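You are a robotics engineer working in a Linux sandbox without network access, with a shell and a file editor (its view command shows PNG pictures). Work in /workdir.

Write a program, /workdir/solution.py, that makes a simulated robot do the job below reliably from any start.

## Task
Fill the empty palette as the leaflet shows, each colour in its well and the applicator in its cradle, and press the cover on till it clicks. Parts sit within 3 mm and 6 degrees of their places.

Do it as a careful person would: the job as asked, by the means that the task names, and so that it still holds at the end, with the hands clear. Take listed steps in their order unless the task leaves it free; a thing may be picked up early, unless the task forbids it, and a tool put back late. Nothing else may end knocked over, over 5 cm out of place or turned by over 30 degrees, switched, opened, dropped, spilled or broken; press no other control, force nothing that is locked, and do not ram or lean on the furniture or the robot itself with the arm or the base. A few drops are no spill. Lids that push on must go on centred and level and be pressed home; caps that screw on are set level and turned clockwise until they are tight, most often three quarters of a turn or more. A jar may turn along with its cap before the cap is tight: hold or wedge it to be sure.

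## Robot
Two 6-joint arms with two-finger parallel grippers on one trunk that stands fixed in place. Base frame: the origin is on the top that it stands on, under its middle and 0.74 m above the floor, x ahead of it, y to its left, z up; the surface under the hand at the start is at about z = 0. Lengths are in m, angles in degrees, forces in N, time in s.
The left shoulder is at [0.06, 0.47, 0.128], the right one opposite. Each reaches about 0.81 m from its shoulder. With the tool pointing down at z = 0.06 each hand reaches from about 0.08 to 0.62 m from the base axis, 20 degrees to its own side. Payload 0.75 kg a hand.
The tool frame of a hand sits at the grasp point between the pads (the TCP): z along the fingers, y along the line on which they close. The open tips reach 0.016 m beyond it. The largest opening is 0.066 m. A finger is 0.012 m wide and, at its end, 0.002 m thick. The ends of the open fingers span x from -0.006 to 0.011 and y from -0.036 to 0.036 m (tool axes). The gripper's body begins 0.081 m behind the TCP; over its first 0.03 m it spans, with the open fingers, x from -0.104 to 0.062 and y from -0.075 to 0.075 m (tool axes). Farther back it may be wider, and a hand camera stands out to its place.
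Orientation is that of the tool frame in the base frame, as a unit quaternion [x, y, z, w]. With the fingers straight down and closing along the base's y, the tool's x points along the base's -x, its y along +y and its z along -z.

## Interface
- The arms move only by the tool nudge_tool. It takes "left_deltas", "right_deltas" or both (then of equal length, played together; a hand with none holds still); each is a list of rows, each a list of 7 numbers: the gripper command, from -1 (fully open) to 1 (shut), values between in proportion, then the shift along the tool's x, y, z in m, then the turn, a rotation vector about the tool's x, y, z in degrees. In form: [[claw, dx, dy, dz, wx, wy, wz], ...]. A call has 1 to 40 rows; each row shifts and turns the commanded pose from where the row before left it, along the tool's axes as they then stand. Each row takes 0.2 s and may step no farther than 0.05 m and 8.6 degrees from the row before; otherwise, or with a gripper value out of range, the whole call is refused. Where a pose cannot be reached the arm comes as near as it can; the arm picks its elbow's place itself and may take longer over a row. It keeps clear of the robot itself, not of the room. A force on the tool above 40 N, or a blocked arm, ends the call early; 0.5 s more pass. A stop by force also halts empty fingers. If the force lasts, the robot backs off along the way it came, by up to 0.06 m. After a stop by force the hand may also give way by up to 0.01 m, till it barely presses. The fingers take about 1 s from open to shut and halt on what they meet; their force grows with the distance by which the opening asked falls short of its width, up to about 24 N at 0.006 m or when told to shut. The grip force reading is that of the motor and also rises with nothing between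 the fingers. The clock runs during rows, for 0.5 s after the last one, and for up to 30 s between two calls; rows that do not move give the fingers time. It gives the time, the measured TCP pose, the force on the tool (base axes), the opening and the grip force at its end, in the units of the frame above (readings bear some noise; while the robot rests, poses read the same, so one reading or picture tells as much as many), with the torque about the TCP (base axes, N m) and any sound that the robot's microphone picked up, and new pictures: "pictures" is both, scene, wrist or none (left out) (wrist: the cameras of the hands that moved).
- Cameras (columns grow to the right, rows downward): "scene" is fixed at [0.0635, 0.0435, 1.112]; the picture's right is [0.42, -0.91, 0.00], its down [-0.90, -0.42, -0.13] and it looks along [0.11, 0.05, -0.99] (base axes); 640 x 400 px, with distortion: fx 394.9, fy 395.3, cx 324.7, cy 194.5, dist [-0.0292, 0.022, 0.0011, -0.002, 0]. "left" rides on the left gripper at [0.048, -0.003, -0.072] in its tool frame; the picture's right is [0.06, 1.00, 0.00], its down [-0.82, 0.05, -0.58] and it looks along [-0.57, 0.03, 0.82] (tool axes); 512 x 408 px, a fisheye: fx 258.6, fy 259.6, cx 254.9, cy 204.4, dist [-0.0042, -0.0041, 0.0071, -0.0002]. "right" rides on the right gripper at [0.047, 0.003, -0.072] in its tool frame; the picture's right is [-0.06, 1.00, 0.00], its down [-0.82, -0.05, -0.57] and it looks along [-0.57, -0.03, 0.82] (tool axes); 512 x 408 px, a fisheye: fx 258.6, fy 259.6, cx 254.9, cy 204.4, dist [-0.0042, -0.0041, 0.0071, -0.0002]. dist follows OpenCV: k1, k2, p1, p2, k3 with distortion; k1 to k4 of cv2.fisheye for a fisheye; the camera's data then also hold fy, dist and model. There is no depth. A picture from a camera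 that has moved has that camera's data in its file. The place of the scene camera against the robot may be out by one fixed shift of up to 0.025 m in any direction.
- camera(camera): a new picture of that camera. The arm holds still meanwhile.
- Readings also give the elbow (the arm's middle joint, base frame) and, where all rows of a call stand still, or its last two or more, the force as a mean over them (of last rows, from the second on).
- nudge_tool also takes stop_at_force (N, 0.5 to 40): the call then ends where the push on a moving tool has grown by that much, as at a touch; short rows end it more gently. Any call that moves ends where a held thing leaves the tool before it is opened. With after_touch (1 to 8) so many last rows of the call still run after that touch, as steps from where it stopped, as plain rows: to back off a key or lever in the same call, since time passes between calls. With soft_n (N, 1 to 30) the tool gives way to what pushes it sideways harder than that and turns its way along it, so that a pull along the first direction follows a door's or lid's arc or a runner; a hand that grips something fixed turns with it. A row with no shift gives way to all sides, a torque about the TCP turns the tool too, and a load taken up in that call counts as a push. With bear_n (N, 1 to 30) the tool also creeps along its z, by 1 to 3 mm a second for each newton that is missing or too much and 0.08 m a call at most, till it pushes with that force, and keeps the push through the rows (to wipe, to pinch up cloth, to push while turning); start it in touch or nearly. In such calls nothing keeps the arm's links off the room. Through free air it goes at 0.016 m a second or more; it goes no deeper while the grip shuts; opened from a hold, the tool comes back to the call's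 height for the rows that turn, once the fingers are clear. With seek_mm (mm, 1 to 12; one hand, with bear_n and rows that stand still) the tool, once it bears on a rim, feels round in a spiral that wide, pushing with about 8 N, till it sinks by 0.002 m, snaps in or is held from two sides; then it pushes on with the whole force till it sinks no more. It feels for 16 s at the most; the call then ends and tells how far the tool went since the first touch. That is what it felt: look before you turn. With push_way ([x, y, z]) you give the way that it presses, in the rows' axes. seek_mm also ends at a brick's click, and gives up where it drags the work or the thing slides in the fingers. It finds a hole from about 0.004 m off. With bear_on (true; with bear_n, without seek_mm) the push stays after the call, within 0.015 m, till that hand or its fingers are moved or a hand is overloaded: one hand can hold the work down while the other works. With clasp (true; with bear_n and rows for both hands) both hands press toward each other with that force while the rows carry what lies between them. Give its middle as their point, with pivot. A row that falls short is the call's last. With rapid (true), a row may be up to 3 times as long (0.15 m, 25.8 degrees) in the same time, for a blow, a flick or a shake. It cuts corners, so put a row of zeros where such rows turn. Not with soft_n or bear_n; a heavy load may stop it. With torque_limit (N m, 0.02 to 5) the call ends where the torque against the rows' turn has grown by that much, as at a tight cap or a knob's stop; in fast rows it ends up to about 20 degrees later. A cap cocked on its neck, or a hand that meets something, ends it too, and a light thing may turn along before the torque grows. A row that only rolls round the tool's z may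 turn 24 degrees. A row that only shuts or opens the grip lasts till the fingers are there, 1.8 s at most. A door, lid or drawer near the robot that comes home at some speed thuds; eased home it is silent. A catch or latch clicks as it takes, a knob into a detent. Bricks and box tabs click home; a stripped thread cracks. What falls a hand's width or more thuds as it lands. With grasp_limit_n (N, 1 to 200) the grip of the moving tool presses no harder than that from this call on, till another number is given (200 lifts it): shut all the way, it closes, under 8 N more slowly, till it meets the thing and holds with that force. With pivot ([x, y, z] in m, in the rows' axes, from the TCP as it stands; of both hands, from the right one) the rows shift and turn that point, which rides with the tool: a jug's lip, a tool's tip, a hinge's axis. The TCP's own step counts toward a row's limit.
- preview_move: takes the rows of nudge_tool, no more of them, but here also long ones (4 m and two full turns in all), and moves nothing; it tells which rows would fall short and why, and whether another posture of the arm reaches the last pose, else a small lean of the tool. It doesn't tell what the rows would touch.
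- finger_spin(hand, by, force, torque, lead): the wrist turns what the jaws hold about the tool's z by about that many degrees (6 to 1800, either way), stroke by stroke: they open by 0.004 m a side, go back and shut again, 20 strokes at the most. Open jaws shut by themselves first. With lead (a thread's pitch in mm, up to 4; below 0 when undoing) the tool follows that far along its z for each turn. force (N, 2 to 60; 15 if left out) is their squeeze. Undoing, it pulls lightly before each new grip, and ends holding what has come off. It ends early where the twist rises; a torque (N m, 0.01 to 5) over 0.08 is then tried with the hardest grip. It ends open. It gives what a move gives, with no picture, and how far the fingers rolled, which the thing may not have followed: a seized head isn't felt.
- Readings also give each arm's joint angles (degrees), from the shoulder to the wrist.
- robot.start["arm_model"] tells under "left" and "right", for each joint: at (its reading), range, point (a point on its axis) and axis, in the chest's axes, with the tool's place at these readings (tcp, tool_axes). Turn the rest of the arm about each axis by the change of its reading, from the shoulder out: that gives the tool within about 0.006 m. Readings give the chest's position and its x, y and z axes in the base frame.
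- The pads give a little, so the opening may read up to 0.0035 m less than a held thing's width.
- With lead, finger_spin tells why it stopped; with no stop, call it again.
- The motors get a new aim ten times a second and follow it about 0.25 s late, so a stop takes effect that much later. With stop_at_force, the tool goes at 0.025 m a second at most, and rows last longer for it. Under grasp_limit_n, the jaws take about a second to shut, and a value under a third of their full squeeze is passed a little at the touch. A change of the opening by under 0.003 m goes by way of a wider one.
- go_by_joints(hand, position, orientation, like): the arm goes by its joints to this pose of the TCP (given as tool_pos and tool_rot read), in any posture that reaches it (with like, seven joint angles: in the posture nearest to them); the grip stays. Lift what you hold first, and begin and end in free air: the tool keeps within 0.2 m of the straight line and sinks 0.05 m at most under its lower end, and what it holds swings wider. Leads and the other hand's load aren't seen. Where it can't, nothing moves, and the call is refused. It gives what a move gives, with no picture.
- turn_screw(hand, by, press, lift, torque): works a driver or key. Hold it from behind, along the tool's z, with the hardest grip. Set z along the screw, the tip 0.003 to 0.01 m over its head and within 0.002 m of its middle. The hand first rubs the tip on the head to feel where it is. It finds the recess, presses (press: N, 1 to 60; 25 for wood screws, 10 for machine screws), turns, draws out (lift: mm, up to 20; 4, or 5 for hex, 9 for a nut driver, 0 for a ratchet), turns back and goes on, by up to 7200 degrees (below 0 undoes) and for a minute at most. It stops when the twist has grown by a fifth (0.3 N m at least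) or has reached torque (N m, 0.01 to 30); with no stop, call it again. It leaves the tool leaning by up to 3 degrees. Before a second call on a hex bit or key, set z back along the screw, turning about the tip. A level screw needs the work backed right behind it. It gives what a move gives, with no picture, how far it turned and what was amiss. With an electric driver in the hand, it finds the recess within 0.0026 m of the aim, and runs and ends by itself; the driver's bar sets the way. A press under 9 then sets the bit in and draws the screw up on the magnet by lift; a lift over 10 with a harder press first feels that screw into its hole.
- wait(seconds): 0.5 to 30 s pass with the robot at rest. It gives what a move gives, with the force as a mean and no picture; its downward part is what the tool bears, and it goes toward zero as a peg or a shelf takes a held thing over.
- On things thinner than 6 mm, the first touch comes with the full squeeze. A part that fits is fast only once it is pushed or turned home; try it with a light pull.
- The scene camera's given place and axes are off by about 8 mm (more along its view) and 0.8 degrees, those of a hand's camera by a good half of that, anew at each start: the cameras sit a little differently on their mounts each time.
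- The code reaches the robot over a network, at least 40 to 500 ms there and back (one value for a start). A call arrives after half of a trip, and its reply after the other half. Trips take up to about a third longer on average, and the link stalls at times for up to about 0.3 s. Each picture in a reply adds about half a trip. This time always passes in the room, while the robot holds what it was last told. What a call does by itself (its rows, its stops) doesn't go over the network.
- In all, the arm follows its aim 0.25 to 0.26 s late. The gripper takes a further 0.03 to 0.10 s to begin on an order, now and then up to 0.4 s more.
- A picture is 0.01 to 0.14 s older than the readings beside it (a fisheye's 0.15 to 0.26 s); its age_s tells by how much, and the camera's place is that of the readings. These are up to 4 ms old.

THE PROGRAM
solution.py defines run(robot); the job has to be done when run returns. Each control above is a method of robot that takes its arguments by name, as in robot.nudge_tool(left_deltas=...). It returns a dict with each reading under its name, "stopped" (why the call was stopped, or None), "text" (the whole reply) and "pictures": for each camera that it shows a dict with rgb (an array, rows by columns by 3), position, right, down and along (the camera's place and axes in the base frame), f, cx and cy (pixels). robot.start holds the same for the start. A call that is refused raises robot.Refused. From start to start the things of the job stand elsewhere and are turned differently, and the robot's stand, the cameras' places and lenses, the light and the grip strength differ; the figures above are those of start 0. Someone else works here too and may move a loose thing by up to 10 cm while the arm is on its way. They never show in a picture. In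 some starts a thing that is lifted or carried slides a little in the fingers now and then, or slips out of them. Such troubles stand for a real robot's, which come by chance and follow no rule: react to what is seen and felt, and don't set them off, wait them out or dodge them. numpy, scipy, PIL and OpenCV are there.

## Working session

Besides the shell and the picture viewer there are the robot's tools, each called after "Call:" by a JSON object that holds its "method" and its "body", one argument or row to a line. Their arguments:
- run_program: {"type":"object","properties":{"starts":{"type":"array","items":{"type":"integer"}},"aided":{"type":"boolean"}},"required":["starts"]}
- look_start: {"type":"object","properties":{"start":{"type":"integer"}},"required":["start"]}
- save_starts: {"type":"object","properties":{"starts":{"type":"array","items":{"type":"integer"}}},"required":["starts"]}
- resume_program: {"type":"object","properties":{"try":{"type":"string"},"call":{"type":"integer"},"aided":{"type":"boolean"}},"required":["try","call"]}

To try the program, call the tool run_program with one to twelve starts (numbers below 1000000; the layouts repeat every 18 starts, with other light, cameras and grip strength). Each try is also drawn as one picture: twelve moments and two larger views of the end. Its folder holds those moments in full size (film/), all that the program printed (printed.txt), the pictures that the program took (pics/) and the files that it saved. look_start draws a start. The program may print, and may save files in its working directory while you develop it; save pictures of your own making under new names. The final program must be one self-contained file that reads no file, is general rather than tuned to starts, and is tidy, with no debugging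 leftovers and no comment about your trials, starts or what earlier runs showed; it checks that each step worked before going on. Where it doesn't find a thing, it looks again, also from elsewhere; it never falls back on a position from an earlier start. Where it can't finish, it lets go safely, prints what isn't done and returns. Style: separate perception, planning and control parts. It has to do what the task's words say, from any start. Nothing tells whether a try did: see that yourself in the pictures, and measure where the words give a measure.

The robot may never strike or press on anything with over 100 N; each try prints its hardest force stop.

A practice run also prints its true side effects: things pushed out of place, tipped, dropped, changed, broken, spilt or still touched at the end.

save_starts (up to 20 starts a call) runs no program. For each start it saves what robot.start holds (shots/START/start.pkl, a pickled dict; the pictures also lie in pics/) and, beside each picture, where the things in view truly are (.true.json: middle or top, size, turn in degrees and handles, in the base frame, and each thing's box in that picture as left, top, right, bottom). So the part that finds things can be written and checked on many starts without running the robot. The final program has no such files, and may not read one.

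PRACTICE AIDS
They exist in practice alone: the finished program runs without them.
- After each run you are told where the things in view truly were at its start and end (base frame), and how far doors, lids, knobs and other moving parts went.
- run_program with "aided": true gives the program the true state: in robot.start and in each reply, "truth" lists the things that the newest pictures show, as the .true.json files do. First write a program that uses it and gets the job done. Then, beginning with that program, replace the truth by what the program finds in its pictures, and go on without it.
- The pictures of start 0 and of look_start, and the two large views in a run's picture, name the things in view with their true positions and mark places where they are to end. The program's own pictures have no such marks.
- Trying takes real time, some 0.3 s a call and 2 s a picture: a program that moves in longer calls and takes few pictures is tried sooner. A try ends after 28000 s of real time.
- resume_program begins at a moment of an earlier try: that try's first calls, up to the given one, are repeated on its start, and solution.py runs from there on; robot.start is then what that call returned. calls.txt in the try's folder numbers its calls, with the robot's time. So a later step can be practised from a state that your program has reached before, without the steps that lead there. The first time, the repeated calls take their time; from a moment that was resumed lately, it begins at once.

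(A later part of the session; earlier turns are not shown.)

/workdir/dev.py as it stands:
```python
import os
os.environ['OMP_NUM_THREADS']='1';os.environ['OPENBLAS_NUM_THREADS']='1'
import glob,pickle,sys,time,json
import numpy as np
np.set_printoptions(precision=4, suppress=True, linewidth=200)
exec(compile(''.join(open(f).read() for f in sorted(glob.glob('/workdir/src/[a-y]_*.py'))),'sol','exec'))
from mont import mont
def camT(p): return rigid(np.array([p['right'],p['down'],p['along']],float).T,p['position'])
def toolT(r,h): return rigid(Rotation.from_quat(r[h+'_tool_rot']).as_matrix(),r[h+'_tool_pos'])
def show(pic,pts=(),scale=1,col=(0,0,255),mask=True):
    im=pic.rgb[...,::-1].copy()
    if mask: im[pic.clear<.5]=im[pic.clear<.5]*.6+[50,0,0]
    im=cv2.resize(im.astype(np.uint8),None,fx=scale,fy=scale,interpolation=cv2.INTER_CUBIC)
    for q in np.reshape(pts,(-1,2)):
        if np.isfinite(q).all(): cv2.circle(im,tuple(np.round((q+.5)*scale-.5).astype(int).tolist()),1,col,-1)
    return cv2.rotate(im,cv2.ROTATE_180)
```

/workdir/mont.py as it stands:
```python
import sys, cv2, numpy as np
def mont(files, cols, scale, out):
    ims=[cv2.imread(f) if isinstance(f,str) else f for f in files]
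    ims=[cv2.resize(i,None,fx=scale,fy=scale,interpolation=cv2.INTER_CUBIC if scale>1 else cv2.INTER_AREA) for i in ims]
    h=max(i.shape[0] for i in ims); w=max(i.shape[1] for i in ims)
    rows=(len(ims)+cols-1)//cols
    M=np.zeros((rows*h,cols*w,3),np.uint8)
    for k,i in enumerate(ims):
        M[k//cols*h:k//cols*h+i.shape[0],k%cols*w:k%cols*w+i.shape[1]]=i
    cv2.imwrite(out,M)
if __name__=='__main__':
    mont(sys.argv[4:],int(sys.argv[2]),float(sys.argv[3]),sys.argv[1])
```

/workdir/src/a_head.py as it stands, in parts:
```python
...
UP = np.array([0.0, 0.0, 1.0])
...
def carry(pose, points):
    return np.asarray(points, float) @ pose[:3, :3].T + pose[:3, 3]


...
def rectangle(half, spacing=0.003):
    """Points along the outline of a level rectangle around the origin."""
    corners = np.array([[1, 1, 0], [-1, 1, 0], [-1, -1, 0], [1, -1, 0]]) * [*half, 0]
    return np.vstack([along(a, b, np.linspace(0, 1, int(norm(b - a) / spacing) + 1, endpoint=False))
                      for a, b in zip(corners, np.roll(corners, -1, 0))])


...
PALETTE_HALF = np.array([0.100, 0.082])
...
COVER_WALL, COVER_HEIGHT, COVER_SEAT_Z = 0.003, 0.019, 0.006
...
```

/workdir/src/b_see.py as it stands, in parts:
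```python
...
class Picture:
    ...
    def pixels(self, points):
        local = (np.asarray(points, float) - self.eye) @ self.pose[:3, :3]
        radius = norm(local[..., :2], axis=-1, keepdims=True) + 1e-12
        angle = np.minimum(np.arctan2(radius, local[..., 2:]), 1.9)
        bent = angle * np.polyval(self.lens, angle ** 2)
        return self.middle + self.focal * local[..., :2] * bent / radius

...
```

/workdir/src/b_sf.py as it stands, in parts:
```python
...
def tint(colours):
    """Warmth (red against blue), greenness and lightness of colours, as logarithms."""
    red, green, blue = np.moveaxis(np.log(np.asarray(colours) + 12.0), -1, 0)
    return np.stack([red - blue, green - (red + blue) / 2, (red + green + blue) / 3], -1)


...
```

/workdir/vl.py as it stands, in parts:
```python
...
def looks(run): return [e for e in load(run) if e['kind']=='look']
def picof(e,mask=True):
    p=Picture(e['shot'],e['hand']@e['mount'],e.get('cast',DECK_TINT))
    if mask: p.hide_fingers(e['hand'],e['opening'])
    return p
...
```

```bash
cd /workdir && cat src/d_plan.py src/e_control.py
```

```text
# ----------------------------------------------------------------------------------------------
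# Planning
# ----------------------------------------------------------------------------------------------

TILTS = (-20, -10, 0, 10, 20, 30)
LONGEST_REACH = 0.594
JOINT_MARGINS = np.radians([[10, 10], [10, 3], [20, 10], [60, 60], [110, 4], [12, 12]]) * [1, -1]
# Points on the gripper's body and on its camera, and on the fingers, in the hand's frame.
BODY = np.vstack([*(rectangle((0.083, 0.075), 0.025) + [-0.0245, 0, z] for z in (-0.081, -0.14)),
                  [(0.062, y, -0.06) for y in (-0.02, 0.02)]])
FINGERS = np.array([(x, y, TIP_Z) for x in (-0.006, 0.006) for y in (-0.035, 0, 0.035)])

# Where the hands look at the table from, and where they wait: x, y, yaw and tilt in degrees.
SURVEY = {
    "right": [(0.36, -0.10, 30, -5), (0.32, -0.20, 50, -20), (0.20, -0.20, 90, -20),
              (0.24, -0.28, 80, -20), (0.24, -0.24, 20, -20)],
    "left": [(0.40, 0.42, -40, -20), (0.40, 0.28, 0, -20), (0.36, 0.28, -60, -20), (0.16, 0.20, -40, -20),
             (0.32, 0.20, -50, -20), (0.36, 0.16, -80, -10), (0.32, 0.06, -40, -5)]}
REST = {"right": (0.30, -0.40, 0, 0), "left": (0.30, 0.40, 0, 0)}


def hand_pose(tip, yaw, tilt=0.0):
    """The hand's pose with its fingertips at tip, pointing down and by tilt towards the heading yaw."""
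    rotation = (flat(0, 0, yaw) @ twist([0, 0, 0, 0, np.pi - tilt, 0]))[:3, :3]
    return rigid(rotation, tip - TIP_Z * rotation[:, 2])


def high_pose(x, y, yaw, tilt):
    return hand_pose(np.array([x, y, 0.22]), *np.radians([yaw, tilt]))


def joint_path(calibration, side, origin, goals, step=0.04):
    """Joint readings that lead the hand through the goals, evenly in height, easing into each."""
    path, start = [], calibration.hand(side, origin)
    for goal in goals:
        end = calibration.joints(side, goal)
        count = int(max(norm(gap(goal, start)[:3]) / step, np.abs(end - origin).max() / np.radians(7.5))) + 1
        easing = [0.5, 0.22, 0.07] if count > 1 else [0.3]
        for share in np.r_[np.arange(1, count), count - np.array(easing)] / count:
            joints = origin + share * (end - origin)
            pose = calibration.hand(side, joints)
            pose[2, 3] = start[2, 3] + share * (goal[2, 3] - start[2, 3])
            path.append(calibration.joints(side, pose, joints))
        path.append(end)
        origin, start = end, goal
    return path


@dataclass(frozen=True)
class Grip:
    """Which hand holds a part, and how: see Part for depth and turn."""
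    side: str
    tilt: int
    depth: float
    turn: float

    def hand(self, pose):
        tilt = np.radians(self.tilt)
        tip = carry(pose, self.depth * UP) + TIP_HALF_WIDTH * abs(np.sin(tilt)) * UP
        return hand_pose(tip, heading(pose[:3, 0]) + self.turn, tilt)


@dataclass
class Move:
    """A part's way to its seat, turned there by spin, or to a spot where it is taken anew."""
    cost: float
    grip: Grip
    spin: float
    spot: np.ndarray = None


@dataclass
class Stance:
    """A pose of a hand at a part, and how awkward it is."""
    planner: "Planner"
    side: str
    hand: np.ndarray
    cost: float
    roll: float = 0.0

    @cached_property
    def in_reach(self):
        return all(self.planner.in_reach(self.side, shifted(self.hand, z * UP)) for z in (0, 0.06))


class Planner:
    """Chooses hands, grips, routes and places to look from."""

    def __init__(self, table):
        self.table, self.calibration = table, table.calibration
        self.failed_hands = []

    def in_reach(self, side, hand):
        chain = self.calibration.chains[side]
        if norm(chain.wrist(hand)) > LONGEST_REACH + 0.02:
            return False
        joints = self.calibration.joints(side, hand)
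        low, high = (chain.limits + JOINT_MARGINS).T
        met = np.abs(gap(hand, self.calibration.hand(side, joints))).max() < 1e-4
        return met and np.all((low < joints) & (joints < high))

    def stance(self, side, hand, part, opening, edges, wells=None):
        """Rate a pose in which the fingers open or close around a part."""
        wrist = self.calibration.chains[side].wrist(hand)
        room = self.table.room(carry(hand, BODY)) if norm(wrist) < LONGEST_REACH else 0.0
        if room < 0.004:
            return Stance(self, side, hand, np.inf)
        x, y, z = np.abs(carry(inv(hand), edges) - TIP_Z * UP).T
        tips = hand[2, 3] + TIP_Z * hand[2, 2] - TIP_HALF_WIDTH * abs(hand[2, 0])
        finger_room = np.max([x - TIP_HALF_WIDTH - 0.4 * z, y - opening / 2 - 0.002 - 0.35 * z,
                              part.width / 2 - y, 2.5 * (tips - edges[:, 2])], 0).min(initial=1.0)
        yaw = heading(-hand[:3, 0])
        roll = wrap(yaw - heading(wrist))
        cost = (0.3 * abs(roll) + 2.5 * max(0, (norm(wrist) - 0.54) / 0.05) ** 2
                + 5 * max(0, 1 - finger_room / 0.006) ** 2 + 8 * max(0, 1 - room / 0.03) ** 2)
        for failed in self.failed_hands:
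            if norm(failed[:2, 3] - hand[:2, 3]) < 0.015:
                cost += 5 * max(0, 1 - abs(wrap(yaw - heading(failed[:3, 0]), np.pi)) / 0.8)
        if wells is not None:
            ahead, aside, _ = carry(inv(flat(*hand[:2, 3], yaw)), wells).T
            cost += 0.6 * max(0, 8 - np.sum((ahead > -0.055) & (ahead < 0.14) & (np.abs(aside) < 0.12)))
        return Stance(self, side, hand, cost, roll)

    def stances(self, part, pose, grip, opening, wells=None):
        """Stances at a part all round, by the hand's turn against it."""
        edges = self.table.low_edges(but=pose[:3, 3])
        edges = edges[norm(edges - pose[:3, 3], axis=1) < 0.06]
        turns = ALL_ROUND if part.turns is ALL_ROUND else part.spins
        return [self.stance(grip.side, Grip(grip.side, grip.tilt, grip.depth, turn).hand(pose),
                            part, opening, edges, wells) for turn in turns]

    def transfer(self, part, source, target, held, at_hand, seating):
        """The best move straight from source, or from the grip held, to target; or None."""
        wells = carry(self.table.palette, WELLS) if seating else None
        grips = [held] if held else [Grip(*style, 0.0) for style in product(SIDES, TILTS, part.depths)]
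        options = []
        for grip in grips:
            places = self.stances(part, target, grip, part.openings[1], wells)
            if all(place.cost == np.inf for place in places):
                continue
            picks = [None] if held else self.stances(part, source, grip, part.openings[0])
            extra = 1.0 * (grip.side != at_hand) + 2.0 * (grip.depth != part.depths[0]) + 6.0 * (grip.tilt > 20)
            extra += 0.12 * abs(grip.tilt - part.tilt) if seating else 0.03 * abs(grip.tilt)
            for (pick, turn), spin in product(zip(picks, [held.turn] if held else part.turns), part.spins):
                place = places[round((turn + spin) / (2 * np.pi) * len(places)) % len(places)]
                stances = [place] if held else [pick, place]
                cost = extra + sum(stance.cost for stance in stances) + 0.25 * abs(stances[0].roll - place.roll)
                options.append((cost, grip, turn, spin, stances))
        for cost, grip, turn, spin, stances in sorted(options, key=lambda option: option[0]):
            if cost < np.inf and all(stance.in_reach for stance in stances):
                return Move(cost, Grip(grip.side, grip.tilt, grip.depth, turn), spin)
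        return None

    def free_spots(self, part, near):
        """Poses at which the part could lie with room around it, those handy for both arms first."""
        table, radius = self.table, max(part.half)
        points = np.array(list(product(np.arange(0.12, 0.52, 0.02), np.arange(-0.42, 0.42, 0.02), [0.0])))
        free = norm(points[:, None, :2] - table.low_edges(but=near)[::2, :2], axis=2).min(1) > radius + 0.025
        for pose in (table.palette, table.cover):
            if pose is not None:
                free &= beyond(pose, PALETTE_HALF, points) > radius + 0.03
        reaches = [norm((points - chain.shoulder)[:, :2], axis=1) for chain in self.calibration.chains.values()]
        order = np.argsort(np.maximum(np.max(reaches, 0), 0.53) + 0.1 * norm(points - near, axis=1))
        spots = []
        for point in points[order[free[order]]]:
            if table.room([point]) > radius + 0.06 and all(norm(point - other) > 0.035 for other in spots):
                spots.append(point)
        return [part.resting(flat(*spot[:2], 0)) for spot in spots]

    def relay(self, part, source, held, at_hand):
        """The best move to a spot from which another move leads to the seat, or None."""
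        seat, best = self.table.palette @ part.place, None
        for spot in self.free_spots(part, source[:3, 3])[:12]:
            first = self.transfer(part, source, spot, held, at_hand, seating=False)
            second = first and self.transfer(part, spot, seat, None, None, seating=True)
            if second and (best is None or first.cost + second.cost < best.cost):
                best = Move(first.cost + second.cost, first.grip, first.spin, spot)
                if best.cost < 7:
                    break
        return best

    def move(self, part, source, held, at_hand):
        """The next move that brings a part towards its seat, or None."""
        direct = self.transfer(part, source, self.table.palette @ part.place, held, at_hand, seating=True)
        if direct and direct.cost < 7:
            return direct
        relay = self.relay(part, source, held, at_hand)
        return relay if relay and (direct is None or relay.cost + 1.5 < direct.cost) else direct

    def route(self, side, joints, goal, load):
        """Joint readings that lead to the hand pose goal clear of all things, with the points load in hand."""
        start, points = self.calibration.hand(side, joints), np.vstack([BODY, FINGERS, *load])
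        shoulder = self.calibration.chains[side].shoulder

        def room(hand):
            return self.table.room(carry(hand, points))

        def raised(hand, height):
            return shifted(hand, max(0.0, height - carry(hand, points)[:, 2].min()) * UP)

        def drawn_in(hand):
            out = (hand[:3, 3] - shoulder) * [1, 1, 0]
            return shifted(hand, 0.34 * unit(out) - out)

        routes = []
        for height, early, late in product((0.04, 0.07, 0.11) if load else (0.06, 0.11), (0, 1), (0, 1)):
            first, last = raised(start, height), raised(goal, height)
            stops = [start, first, *[drawn_in(first)] * early, *[drawn_in(last)] * late, last]
            stops = [stop for before, stop in zip(stops, stops[1:])
                     if min(np.abs(gap(stop, other)).max() for other in (before, goal)) > 0.003]
            path = joint_path(self.calibration, side, joints, [*stops, goal])
            routes.append((min(room(self.calibration.hand(side, step)) for step in path), path))
            if routes[-1][0] > min(0.02, room(start), room(goal)) - 0.003:
                return path
        return max(routes, key=lambda route: route[0])[1]

    def survey(self, side, repeat):
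        """Poses that show a side of the table; each repeat looks from a little elsewhere."""
        return [high_pose(x - 0.015 * min(repeat, 2), y, yaw + 12 * np.sin(2 * repeat), tilt)
                for x, y, yaw, tilt in SURVEY[side]]

    def lookouts(self, side, point, ways):
        """Poses that show a point; ways gives for each the height and the heading against the arm's."""
        out = (point - self.calibration.chains[side].shoulder) * [1, 1, 0]
        for height, turn in ways:
            for back in np.arange(0.02, 0.2, 0.02):
                tip = point * [1, 1, 0] - back * unit(out) + height * UP
                hand = hand_pose(tip, heading(out) + np.radians(turn))
                stretch = norm(self.calibration.chains[side].wrist(hand))
                if stretch < 0.585 and self.table.room(carry(hand, BODY)) > 0.03 and self.in_reach(side, hand):
                    yield hand
                    break

    def stepped_back(self, side, hand, height):
        """A pose above and, as far as there is room, behind hand: it shows the same spot at a slant."""
        behind = unit(hand[:3, 0] * [1, 1, 0])
        for back in (0.09, 0.07, 0.05, 0.03):
            pose = shifted(hand, back * behind + height * UP)
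            if (norm(self.calibration.chains[side].wrist(pose)) < LONGEST_REACH
                    and self.table.room(carry(pose, np.vstack([BODY, FINGERS]))) > 0.012 and self.in_reach(side, pose)):
                return pose
        return shifted(hand, height * UP)

    def reading_poses(self):
        """Poses of the right hand that show the leaflet's drawing of the palette."""
        leaflet = self.table.leaflet
        for back, aside, tilt in ((0.06, 0, 42), (0.07, -0.04, 42), (0.08, 0.04, 45), (0.10, -0.02, 50)):
            tip = carry(leaflet, (-back, aside - DRAWING_MIDDLE[0], 0.14))
            hand = hand_pose(tip, heading(leaflet[:3, 0]), np.radians(tilt))
            if self.in_reach("right", hand):
                yield hand

    def nearer_side(self, point):
        return min(SIDES, key=lambda side: norm(point - self.calibration.chains[side].shoulder))

# ----------------------------------------------------------------------------------------------
# Control
# ----------------------------------------------------------------------------------------------

class Setback(Exception):
    """A step did not work out; it can be tried again."""


class Arm:
    """Moves one hand by true poses, making up for the play that friction gives each joint.

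    A joint rests at its command plus sag, less play in the direction in which it last moved.
    Both are learnt from the readings as the arm works.
    """
    PLAY = np.radians([0.3, 0.7, 0.55, 0.15, 0.15, 0.4])
    LEVERS = np.array([0.5, 0.5, 0.35, 0.15, 0.15, 0.08])

    def __init__(self, robot, side, calibration):
        self.robot, self.side, self.calibration = robot, side, calibration
        self.chain = calibration.chains[side]
        self.take(robot.start)
        self.command = self.joints.copy()
        self.sag, self.play, self.way = np.zeros(6), self.PLAY.copy(), np.zeros(6)
        self.claw = -1.0

    def take(self, reply):
        self.reply = reply
        read = np.radians(reply[f"{self.side}_joint angles"])[TURNING_JOINTS]
        self.joints = read + 0.25 * (self.chain.inverse(read_tool(reply, self.side), read) - read)

    @property
    def hand(self):
        return self.calibration.hand(self.side, self.joints)

    @property
    def opening(self):
        return self.reply[f"{self.side}_opening"]

    def heard(self, sound):
        return any(line.startswith("heard") and sound in line for line in self.reply["text"].splitlines())

    def send(self, commands, hold=0, **options):
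        """Command these joint angles one after the other, then stand still for hold rows."""
        rows, aim = [], self.chain.forward(self.command)
        for command in commands:
            goal = self.chain.forward(command)
            step = untwist(inv(aim) @ goal)
            count = int(max(norm(step[:3]) / 0.048, norm(step[3:]) / np.radians(8.4))) + 1
            for left in range(count, 0, -1):
                step = untwist(inv(aim) @ goal) / left
                rows.append([self.claw, *step[:3].tolist(), *np.degrees(step[3:]).tolist()])
                aim = aim @ twist(step)
        rows += [[self.claw, 0, 0, 0, 0, 0, 0]] * hold
        for first in range(0, len(rows), 40):
            extra = options if first + 40 >= len(rows) else {}
            self.take(self.robot.nudge_tool(**{f"{self.side}_deltas": rows[first:first + 40]}, **extra))
            if self.reply["stopped"]:
                self.resume()
                raise Setback(f"the {self.side} arm was stopped: {self.reply['stopped']}")
        if len(commands):
            self.command = np.array(commands[-1])

    def resume(self):
        """After a stop the robot's aim is the pose that it reads."""
        self.command, self.way = self.joints.copy(), np.zeros(6)
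        self.sag = np.radians([0, 0.5, 0, 0, 0.3, 0])

    def follow(self, path, free=True, **options):
        """Lead the joints through a list of wanted readings; free tells that nothing will be touched."""
        start, previous, way = self.joints, self.joints, self.way
        command, commands, driven = self.command, [], np.zeros(6, bool)
        for joints in path:
            moving = np.abs(joints - previous) * self.LEVERS > 0.0004
            way = np.where(moving, np.sign(joints - previous), way)
            command = np.where(moving, joints - self.sag + way * self.play, command)
            previous, driven = np.where(moving, joints, previous), driven | moving
            commands.append(command)
        self.send(commands, **options)
        if free:
            self.learn(way, driven, np.abs(self.joints - start).max() < np.radians(4))
        self.way = way

    def learn(self, way, driven, short):
        surprise = driven * (self.joints - self.command - self.sag + way * self.play)
        turned_back = short & (way == -self.way) & (self.PLAY > np.radians(0.2))
        play = np.clip(self.play - 0.25 * turned_back * way * surprise, 0.6 * self.PLAY, 2 * self.PLAY)
        self.sag += np.array([1, 1, 0.9, 0.7, 0.7, 1]) * (surprise + way * (play - self.play))
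        self.play = play

    def path(self, *goals, step=0.04):
        return joint_path(self.calibration, self.side, self.joints, goals, step)

    def go(self, goal, within, tries=3, step=0.01):
        """Bring the hand to a nearby goal through free air, to within a distance if it can."""
        for _ in range(tries):
            error = gap(goal, self.hand)
            if norm(error[:3]) < within and norm(error[3:]) < 0.008 + 5 * within:
                break
            self.follow(self.path(goal, step=step))

    def lower(self, goal):
        """Move gently towards a goal, perhaps into contact."""
        self.follow(self.path(goal, step=0.005), free=False, hold=1)

    def steady(self):
        """Take the strain off the joints, or they creep when the fingers shake the arm."""
        self.send([self.joints - self.sag])
        self.way = np.zeros(6)

    def push(self, depth):
        """Aim the hand further down, against whatever holds it up."""
        deeper = self.calibration.joints(self.side, shifted(self.hand, -depth * UP), self.joints)
        self.send([self.command + deeper - self.joints], hold=2)

    def rise(self, height):
        self.follow(self.path(shifted(self.hand, height * UP), step=0.012))

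    def view(self, path):
        """Follow a path and take a picture at rest."""
        self.follow(path, hold=1, pictures="wrist")
        return View(self.side, self.reply["pictures"][self.side], self.joints, self.opening)

    def set_opening(self, width):
        """The fingers go to this opening with the next move."""
        self.claw = float(np.clip(1 - 2 * width / FULL_OPENING, -1, 1))

    def close(self, squeeze):
        self.steady()
        self.claw = 1.0
        self.send([], hold=3, grasp_limit_n=squeeze)

    def open(self, width):
        self.steady()
        self.set_opening(width)
        self.send([], hold=2)
```

```bash
cd /workdir && cat src/f_job.py x_log.py vl.py build.py
```

```text
# ----------------------------------------------------------------------------------------------
# The job
# ----------------------------------------------------------------------------------------------

TRIES = 9


@dataclass
class Load:
    """A part in a hand: its pose in the hand's frame, and where it was taken from."""
    part: Part
    grip: Grip
    in_hand: np.ndarray
    origin: np.ndarray
    misses: int = 0

    def hand_for(self, pose):
        return pose @ inv(self.in_hand)


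class Job:
    def __init__(self, robot):
        self.calibration = Calibration(robot.start)
        self.table = Table(self.calibration)
        self.planner = Planner(self.table)
        self.arms = {side: Arm(robot, side, self.calibration) for side in SIDES}
        self.arm, self.load = self.arms["left"], None
        self.surveys = 0
        self.todo = ["the pans", "the applicator", "the cover"]

    def do(self):
        self.persist(self.survey)
        shades = self.persist(self.read_leaflet)
        parts = [PanPart(self.table, well, shade) for well, shade in enumerate(shades)]
        parts += [ApplicatorPart(self.table), CoverPart(self.table)]
        self.todo = [part.name for part in parts]
        for part in parts:
            self.persist(self.install, part)
            self.todo.remove(part.name)

    def persist(self, step, *arguments):
        """Try a step until it works."""
        for tries_left in reversed(range(TRIES)):
            try:
                self.recover()
                return step(*arguments)
            except Setback as setback:
                print(f"Setback: {setback}")
                if not tries_left:
                    raise

    # Moving and looking

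    def use(self, side):
        """Make this the working arm; the other one gets out of its way."""
        if side != self.arm.side:
            self.park()
            self.arm = self.arms[side]

    def park(self):
        self.arm.follow(self.route(high_pose(*REST[self.arm.side])))

    def route(self, goal):
        load = [self.load.part.outline(self.load.in_hand)] if self.load else []
        return self.planner.route(self.arm.side, self.arm.joints, goal, load)

    def view_from(self, goal):
        view = self.arm.view(self.route(goal))
        self.check_load()
        return view

    def see_palette(self, view, search=False):
        """The palette's pose for the hand that took this view, or None; tunes the arm on it."""
        fit = self.table.see_palette(view, self.hidden_by_load(), search)
        return self.calibration.observe(view, *fit) if fit else None

    def hidden_by_load(self):
        return self.load.part.hides(self.arm.hand @ self.load.in_hand) if self.load else None

    def survey(self):
        """Look the whole table over, tune the arms on the palette and note where all things lie."""
        views, repeat, self.surveys = {}, self.surveys, self.surveys + 1
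        for side in SIDES:
            self.use(side)
            self.arm.set_opening(FULL_OPENING)
            views[side] = [self.view_from(pose) for pose in self.planner.survey(side, repeat)]
            if side not in self.calibration.tuned and not self.calibration.take_mount(views[side]):
                raise Setback(f"the {side} fingers do not show in their camera")
        if not [view for side in SIDES for view in views[side] if self.see_palette(view, True) is not None]:
            raise Setback("the palette does not show")
        for side in reversed(SIDES):
            self.use(side)
            close = [self.find_palette([(0.11, -50), (0.13, -20), (0.16, 0)]),
                     self.find_palette([(0.085, 50), (0.12, 30), (0.16, 0)])]
            self.calibration.take_cast(views[side] + close)
            views[side] += close
        self.table.take_survey([self.calibration.picture(view) for side in SIDES for view in views[side]])

    def find_palette(self, ways):
        """Look for the palette around where it was; gives the view that shows it."""
        for pose in self.planner.lookouts(self.arm.side, self.table.palette[:3, 3], ways):
            view = self.view_from(pose)
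            if self.see_palette(view, search=True) is not None:
                return view
        raise Setback("the palette is not found")

    def read_leaflet(self):
        if self.table.leaflet is not None:
            self.use("right")
            for pose in self.planner.reading_poses():
                shades = read_leaflet(self.calibration.picture(self.view_from(pose)), self.table.leaflet)
                if shades:
                    return shades
        self.survey()
        raise Setback("the leaflet cannot be read")

    def search(self, part, around):
        """Look for a part that is not where it was: first nearby, then everywhere."""
        if around is not None:
            self.use(self.planner.nearer_side(around))
            self.arm.set_opening(FULL_OPENING)
            for pose in self.planner.lookouts(self.arm.side, around, [(0.15, 0), (0.15, -70), (0.15, 70)]):
                if part.spot(self.calibration.picture(self.view_from(pose))) is not None:
                    return
        self.survey()

    # Handling

    def install(self, part):
        """Bring a part to its seat, by way of spots on the table where one grip will not do."""
        for _ in range(4):
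            load = self.load
            source = self.arm.hand @ load.in_hand if load else part.pose()
            if source is None:
                self.survey()
                raise Setback(f"{part.name} is not found")
            plan = self.planner.relay if load and load.misses >= 3 else self.planner.move
            move = plan(part, source, load and load.grip, self.arm.side)
            if move is None:
                self.put_back() if load else self.survey()
                raise Setback(f"no hand can bring {part.name} to its place")
            if not load:
                self.pick(part, source, move.grip)
            if move.spot is None:
                return self.seat(move.spin)
            self.set_down(move.spot @ flat(0, 0, move.spin))
        raise Setback(f"{part.name} does not get to its place")

    def pick(self, part, expected, grip):
        self.use(grip.side)
        arm, (high, low) = self.arm, part.pick_looks
        arm.set_opening(FULL_OPENING)
        first = self.calibration.picture(self.view_from(self.planner.stepped_back(arm.side, grip.hand(expected), high)))
        sighted = part.spot(first)
        if sighted is None:
            self.search(part, expected[:3, 3])
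        if sighted is None or norm(gap(sighted, expected) * [1, 1, 1, 0, 0, 0.05]) > 0.015:
            raise Setback(f"{part.name} is not where it was")
        sighted = part.refine(first, sighted)
        arm.set_opening(part.openings[0])
        above = [shifted(grip.hand(sighted), height * UP) for height in ((high + low) / 2, low)]
        second = self.calibration.picture(arm.view(arm.path(*above)))
        pose = part.refine(second, sighted).copy()
        pose[:3, 3] = triangulate(first.eye, sighted[:3, 3], second.eye, pose[:3, 3])
        hand = grip.hand(pose)
        self.planner.failed_hands.append(hand)
        arm.go(hand, within=0.0015, tries=2)
        if norm(gap(hand, arm.hand)[:3]) > 0.004:
            raise Setback(f"the fingers do not get down to {part.name}")
        arm.close(part.squeeze)
        in_hand = inv(arm.hand) @ pose
        in_hand[1, 3] = 0.0
        self.load = Load(part, grip, in_hand, pose)
        part.note_taken()
        self.check_load()
        arm.rise(0.022)
        self.check_load()
        self.planner.failed_hands.pop()

    def check_load(self):
        if self.load and abs(self.arm.opening - self.load.part.width) > 0.004:
            raise Setback(f"{self.load.part.name} is not in the fingers")

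    def see_load(self, view):
        """Note how the part sits in the fingers by now."""
        load, hand = self.load, self.arm.hand
        picture = self.calibration.picture(view, fingers_hidden=isinstance(load.part, CoverPart))
        load.in_hand = inv(hand) @ load.part.refine_held(picture, hand @ load.in_hand)

    def seat(self, spin):
        """Put the part in hand into its place in the palette, and check it."""
        arm, load, part = self.arm, self.load, self.load.part
        load.misses += 1
        place = part.place @ flat(0, 0, spin)
        seat = self.table.palette @ place
        for height in part.place_looks:
            above = shifted(load.hand_for(seat), height * UP)
            view = self.view_from(above) if height == part.place_looks[0] else arm.view(arm.path(above, step=0.01))
            self.check_load()
            self.see_load(view)
            palette = self.see_palette(view)
            if palette is None or norm(gap(palette @ place, seat)[:2]) > 0.012:
                self.find_palette([(0.11, 0), (0.13, -50), (0.13, 50), (0.17, 0)])
                raise Setback("the palette is not where it was")
            seat = palette @ place
        hand = load.hand_for(seat)
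        arm.go(shifted(hand, height * UP), within=0.001)
        self.press_cover(hand) if isinstance(part, CoverPart) else self.press_in(hand)
        self.let_go(part.note_seated)
        self.check_seated(part, place, hand)

    def press_in(self, hand):
        self.arm.lower(shifted(hand, -0.002 * UP))
        if self.arm.hand[2, 3] > hand[2, 3] + 0.006:
            raise Setback(f"{self.load.part.name} does not go in")

    def press_cover(self, hand):
        self.arm.lower(hand)
        for _ in range(6):
            if self.arm.heard("snap"):
                return self.arm.push(0.004)
            self.arm.push(0.004)
        raise Setback("the cover does not click")

    def let_go(self, note):
        arm, part = self.arm, self.load.part
        self.load = None
        note()
        arm.open(part.openings[1])
        arm.rise(0.025)

    def check_seated(self, part, place, hand):
        self.arm.set_opening(FULL_OPENING)
        view = self.view_from(self.planner.stepped_back(self.arm.side, hand, part.pick_looks[0]))
        for ways in ([(0.10, 0), (0.13, 40)], [(0.12, -45), (0.15, 20)], None):
            palette = self.see_palette(view)
            pose = None if palette is None else part.see_seated(self.calibration.picture(view), palette @ place)
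            if pose is not None:
                error = untwist(inv(palette @ place) @ pose @ flat(0, 0, np.pi * (pose[:3, 0] @ (palette @ place)[:3, 0] < 0)))
                if norm(error[:2]) < part.tolerance and abs(error[5]) < 0.07:
                    return
            if ways:
                view = self.find_palette(ways)
        self.planner.failed_hands.append(hand)
        part.note_loose(self.table.palette @ place if pose is None else pose)
        raise Setback(f"{part.name} does not sit in its place")

    def set_down(self, pose):
        """Stand the part in hand on the table."""
        arm, load = self.arm, self.load
        self.see_load(self.view_from(shifted(load.hand_for(pose), 0.03 * UP)))
        arm.go(shifted(load.hand_for(pose), 0.008 * UP), within=0.003)
        arm.lower(shifted(load.hand_for(pose), -0.003 * UP))
        self.let_go(lambda: load.part.note_loose(load.part.resting(arm.hand @ load.in_hand)))

    def put_back(self):
        self.set_down(self.load.origin)

    def recover(self):
        """Note where a part that left the fingers must be, and lift the hand clear."""
        arm, load = self.arm, self.load
        if load and abs(arm.opening - load.part.width) > 0.004:
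            self.load = None
            load.part.note_loose(load.part.resting(arm.hand @ load.in_hand))
            arm.open(max(load.part.openings[1], arm.opening + 0.006))
        if arm.hand[2, 3] < 0.055:
            arm.rise(0.065 - arm.hand[2, 3])

    def finish(self):
        """Leave the hands empty and clear of the things."""
        if self.load:
            self.put_back()
        self.arm.set_opening(FULL_OPENING)
        self.park()


def run(robot):
    job = Job(robot)
    try:
        job.do()
    except (Setback, robot.Refused) as trouble:
        print(f"Giving up ({trouble}). Not done: {', '.join(job.todo)}.")
    try:
        job.persist(job.finish)
    except (Setback, robot.Refused) as trouble:
        print(f"The hand could not be withdrawn ({trouble}).")

import pickle,sys,time,traceback
np.set_printoptions(precision=1, suppress=True, linewidth=220)
LOG=[];MM=np.array([1e3,1e3,1e3,57.3,57.3,57.3]);JOB=[];TRUE={};NOW=[0]
def note(**k): LOG.append(k)
def caller(n=3):
    f=sys._getframe(2);names=[]
    while f and len(names)<n:
        if f.f_code.co_name not in('view_from','<lambda>','<listcomp>','follow','persist','_w','w','do','run','send'): names.append(f.f_code.co_name)
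        f=f.f_back
    return '<'.join(names)
_send=Arm.send
def send(self,commands,hold=0,**o):
    try: _send(self,commands,hold,**o)
    finally:
        NOW[0]=self.reply['t']
        for t in self.reply.get('truth') or []: TRUE[t['name']]=t
        note(kind='send',tag=caller(),side=self.side,cmd=self.command.copy(),q=self.joints.copy(),sag=self.sag.copy(),play=self.play.copy(),opts=o,hand=self.hand,reply={k:v for k,v in self.reply.items() if k!='pictures'})
        h=[l for l in self.reply['text'].splitlines() if l.startswith('heard')]
        if h: print('   ',NOW[0],h)
Arm.send=send
_view=Arm.view
def view(self,path):
    v=_view(self,path);c=self.calibration;j=JOB[0]
    note(kind='look',n=sum(e['kind']=='look' for e in LOG),tag=caller(2),t=self.reply['t'],side=self.side,shot={**v.shot,'rgb':cv2.imencode('.png',v.shot['rgb'])[1]},hand=self.hand,mount=c.mounts[self.side],cast=c.casts[self.side],q=self.joints.copy(),opening=self.opening,truth=self.reply.get('truth'),state=c.state.copy(),filled=j.table.filled,in_hand=j.load and j.load.in_hand.copy())
    return v
Arm.view=view
def nlook(): return sum(e['kind']=='look' for e in LOG)-1
def wrapm(cls,name,after):
    f=getattr(cls,name)
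    def _w(self,*a,**k):
        r=f(self,*a,**k);after(self,r,*a,**k);return r
    setattr(cls,name,_w)
wrapm(Job,'__init__',lambda s,r,*a:JOB.append(s))
def _mv(s,m,part,src,held,side):
    print(f'\n[{NOW[0]:.0f}s #{nlook()}] {part.name} at',src[:3,3]*1e3,None if m is None else f'{m.grip.side} t{m.grip.tilt} d{m.grip.depth*1e3} turn{np.degrees(m.grip.turn):.0f} spin{np.degrees(m.spin):.0f} c{m.cost:.1f}'+('' if m.spot is None else f' spot{m.spot[:2,3]*1e3}'),'held' if held else '')
wrapm(Planner,'move',_mv)
for C in (PanPart,ApplicatorPart,CoverPart):
    wrapm(C,'refine',lambda s,r,p,pose:r is pose and print('    refine FAILED'))
    wrapm(C,'refine_held',lambda s,r,p,pose:print('    held',untwist(inv(JOB[0].arm.hand)@r)[:3]*1e3,'d',f'{norm(gap(r,pose)[:3])*1e3:.1f}','FAILED' if r is pose else '',end=' '))
    wrapm(C,'see_seated',lambda s,r,p,seat:sys._getframe(2).f_code.co_name!='refine' and print('    seated',None if r is None else untwist(inv(seat)@r)*MM,truth_rel(s)))
def truth_rel(part):
    n={'the applicator':'double-ended applicator','the cover':'clear palette cover'}.get(part.name) or part.shade+' eyeshadow pan'
    if n not in TRUE or 'empty palette' not in TRUE: return ''
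    t,p=TRUE[n],TRUE['empty palette'];e=carry(inv(flat(*p['centre'][:2],np.radians(p['yaw']))),t['centre'])-part.place[:3,3]
    return f"TRUE {e[:2]*1e3} {t['foot_top_z']} tilt {t['tilt']}"
_tp=Job.see_palette
def tp(self,view,search=False):
    b=self.table.palette;r=_tp(self,view,search)
    if r is None:
        if not search: print(f'    #{nlook()} no palette')
    elif self.table.leaflet is not None:
        if norm(gap(r,b)[:3])>.0015: print('    pal',gap(r,b)*MM,'post',gap(self.table.palette,b)[[0,1,5]]*[1e3,1e3,57])
        if self.load and tname(self.load.part) in TRUE:
            t,p=TRUE[tname(self.load.part)],TRUE['empty palette'];c=np.array([*t['centre'][:2],t['foot_top_z'][0]-self.load.part.foot])
            print(' true',carry(inv(self.arm.hand)@r@inv(flat(*p['centre'][:2],np.radians(p['yaw']))),c)*1e3,'tilt',t['tilt'])
    return r
Job.see_palette=tp
def tname(part): return {'the applicator':'double-ended applicator','the cover':'clear palette cover'}.get(part.name) or part.shade+' eyeshadow pan'
_tri=triangulate
def triangulate(e1,p1,e2,p2):
    r=_tri(e1,p1,e2,p2);sl=lambda e,p:norm((p-e)[:2])/(e-p)[2];print(f'    tri dz {(r-p2)[2]*1e3:.1f} slopes {sl(e1,p1):.2f} {sl(e2,p2):.2f}');return r
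_close=Arm.close
def close(self,sq):
    e=gap(JOB[0].planner.failed_hands[-1],self.hand);h=self.hand;_close(self,sq);print('    grasp err',e[:3]*1e3,'crept',gap(self.hand,h)[:3]*1e3,'opening',self.opening)
Arm.close=close
for nm in('press_in','press_cover'):
    def mk(f):
        def w(self,hand,*a):
            e=gap(self.arm.hand,hand)[:3]*1e3
            try: return f(self,hand,*a)
            finally: print('    hover',e,'pressed',gap(self.arm.hand,hand)*MM,self.arm.reply[self.arm.side+'_wrist_force'])
        return w
    setattr(Job,nm,mk(getattr(Job,nm)))
wrapm(Job,'survey',lambda s,r:print('survey',NOW[0],'pal',untwist(s.table.palette)[[0,1,5]]*[1e3,1e3,57.3],'pans',len(s.table.pans),[n for n in SHADES if s.table.pan_of(n) is None and n not in s.table.contents],'trays',len(s.table.trays),[x is not None for x in (s.table.leaflet,s.table.cover,s.table.applicator)]))
_run=run
def run(robot):
    note(kind='start',start=robot.start);t0=time.process_time()
    try: _run(robot)
    except Exception: traceback.print_exc(file=sys.stdout)
    finally:
        print('END t',NOW[0],'cpu',time.process_time()-t0,'looks',nlook(),'sends',sum(e['kind']=='send' for e in LOG));pickle.dump(LOG,open('log.pkl','wb'))
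from dev import *
def load(run):
    L=pickle.load(open(glob.glob(f'/workdir/runs/{run}*/log.pkl')[0],'rb'))
    for e in L:
        if e['kind']=='look' and e['shot']['rgb'].ndim<3: e['shot']['rgb']=cv2.imdecode(e['shot']['rgb'],1)
    return L
def looks(run): return [e for e in load(run) if e['kind']=='look']
def picof(e,mask=True):
    p=Picture(e['shot'],e['hand']@e['mount'],e.get('cast',DECK_TINT))
    if mask: p.hide_fingers(e['hand'],e['opening'])
    return p
if __name__=='__main__':
    L=looks(sys.argv[1]);ims=[]
    idx=eval(sys.argv[2]) if len(sys.argv)>2 else range(len(L))
    for i in idx:
        if i>=len(L):break
        e=L[i];im=show(picof(e),mask=False);cv2.putText(im,f"{i} {e['tag']}",(5,20),0,.6,(0,255,255),2);ims.append(im)
    mont(ims,int(sys.argv[3]) if len(sys.argv)>3 else 4,float(sys.argv[4]) if len(sys.argv)>4 else 0.8,'v/a.png')
import glob,sys
parts=sorted(glob.glob('/workdir/src/[a-y]_*.py'))+sys.argv[1:]
open('/workdir/solution.py','w').write('\n'.join(open(f).read() for f in parts))
```

```bash
cd /workdir && cat dev.py && python vl.py 014 "[109,110,111,112,113,114,118,119,120,121,122]" 4 0.9
```

```text
import os
os.environ['OMP_NUM_THREADS']='1';os.environ['OPENBLAS_NUM_THREADS']='1'
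import glob,pickle,sys,time,json
import numpy as np
np.set_printoptions(precision=4, suppress=True, linewidth=200)
exec(compile(''.join(open(f).read() for f in sorted(glob.glob('/workdir/src/[a-y]_*.py'))),'sol','exec'))
from mont import mont
def camT(p): return rigid(np.array([p['right'],p['down'],p['along']],float).T,p['position'])
def toolT(r,h): return rigid(Rotation.from_quat(r[h+'_tool_rot']).as_matrix(),r[h+'_tool_pos'])
def show(pic,pts=(),scale=1,col=(0,0,255),mask=True):
    im=pic.rgb[...,::-1].copy()
    if mask: im[pic.clear<.5]=im[pic.clear<.5]*.6+[50,0,0]
    im=cv2.resize(im.astype(np.uint8),None,fx=scale,fy=scale,interpolation=cv2.INTER_CUBIC)
    for q in np.reshape(pts,(-1,2)):
        if np.isfinite(q).all(): cv2.circle(im,tuple(np.round((q+.5)*scale-.5).astype(int).tolist()),1,col,-1)
    return cv2.rotate(im,cv2.ROTATE_180)
```

View /workdir/v/a.png

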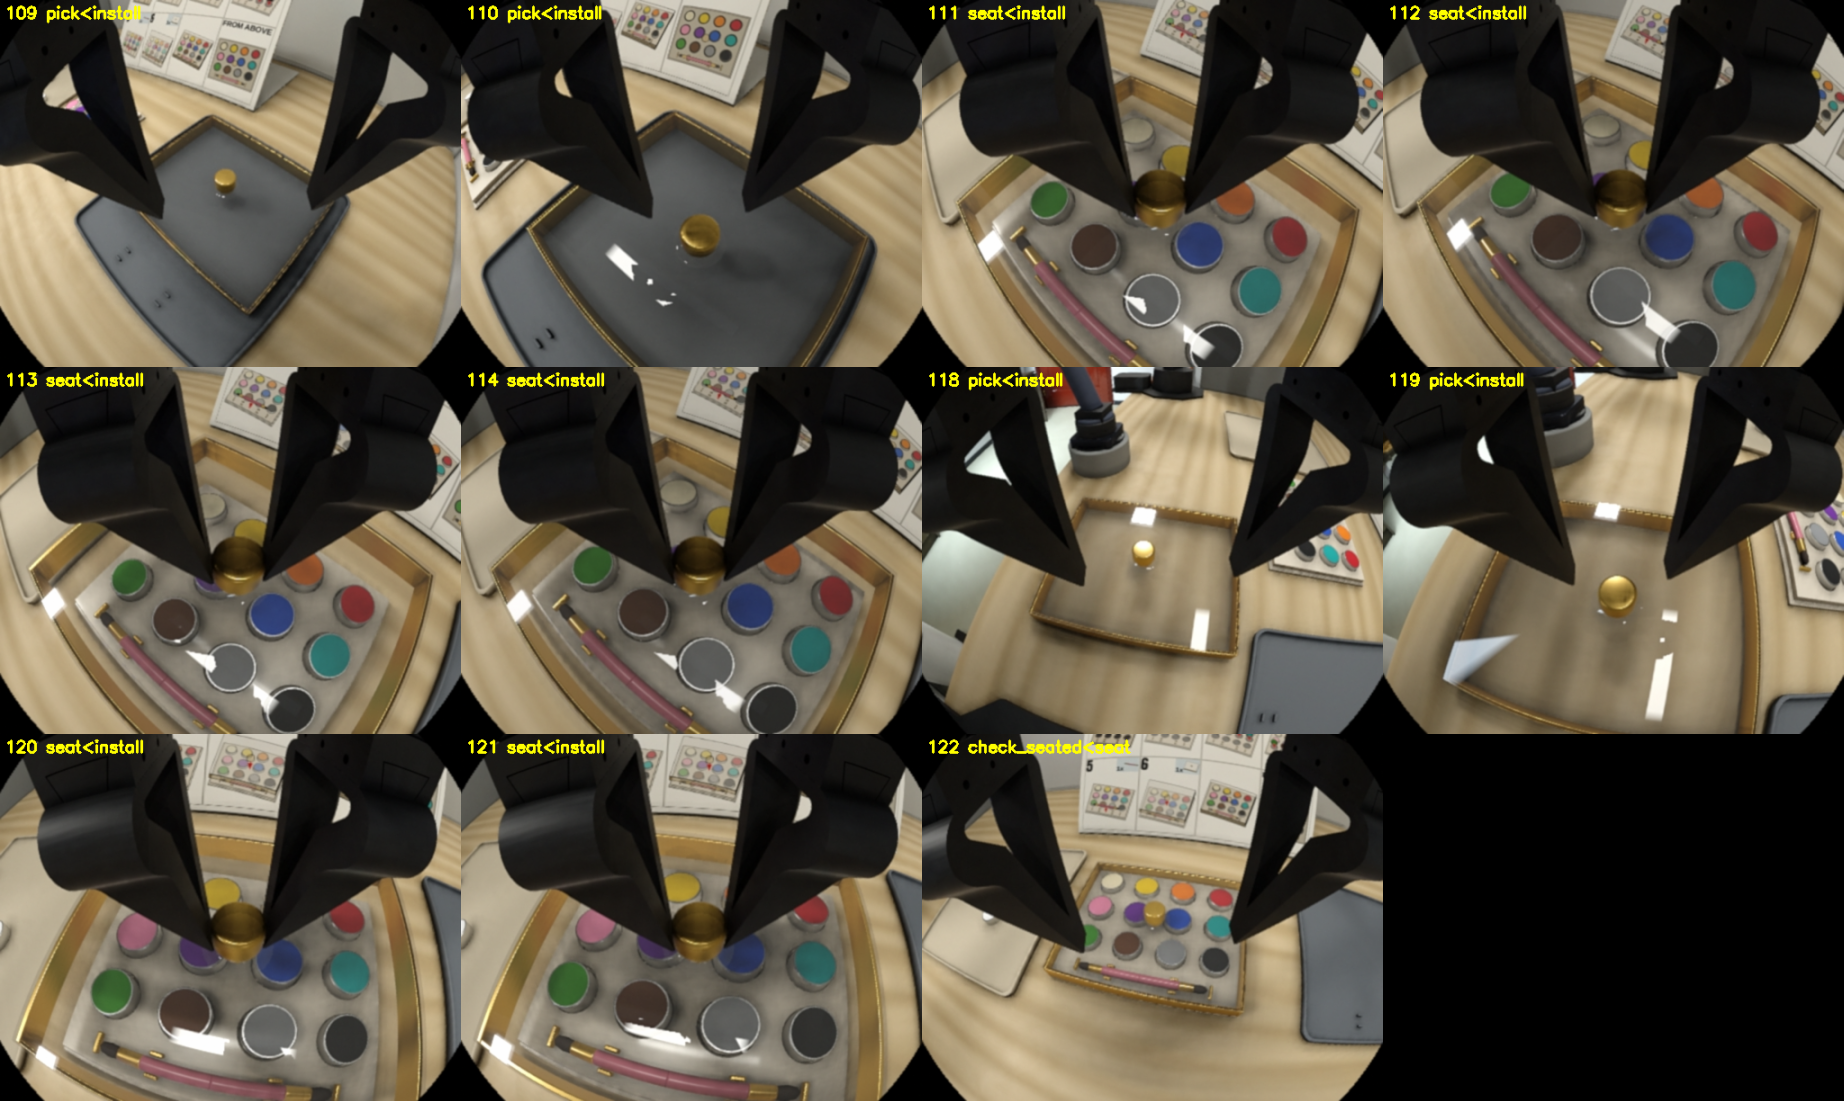

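```bash
cd /workdir && cat > k1.py <<'E'
from vl import *
L=looks('014');ims=[]
for i in [110,111,112,119,120,121,122]:
    e=L[i];p=picof(e)
    t=tint(cv2.GaussianBlur(p.rgb,(0,0),.8))
    w=np.clip((t[...,0])/1.6*255,0,255).astype(np.uint8)
    im=cv2.applyColorMap(w,cv2.COLORMAP_TURBO)
    if e['in_hand'] is not None and e['in_hand'] is not False:
        pose=e['hand']@e['in_hand']
        for z,ins in((0,.003),(COVER_HEIGHT,0.0)):
            for q in p.pixels(carry(pose,rectangle(PALETTE_HALF-ins,.006)+z*UP)): cv2.circle(im,tuple(np.round(q).astype(int).tolist()),1,(255,255,255),-1)
    ims.append(cv2.rotate(im,cv2.ROTATE_180))
mont(ims,3,1.2,'v/a.png')
E
python k1.py
```

```text
(no output)
```

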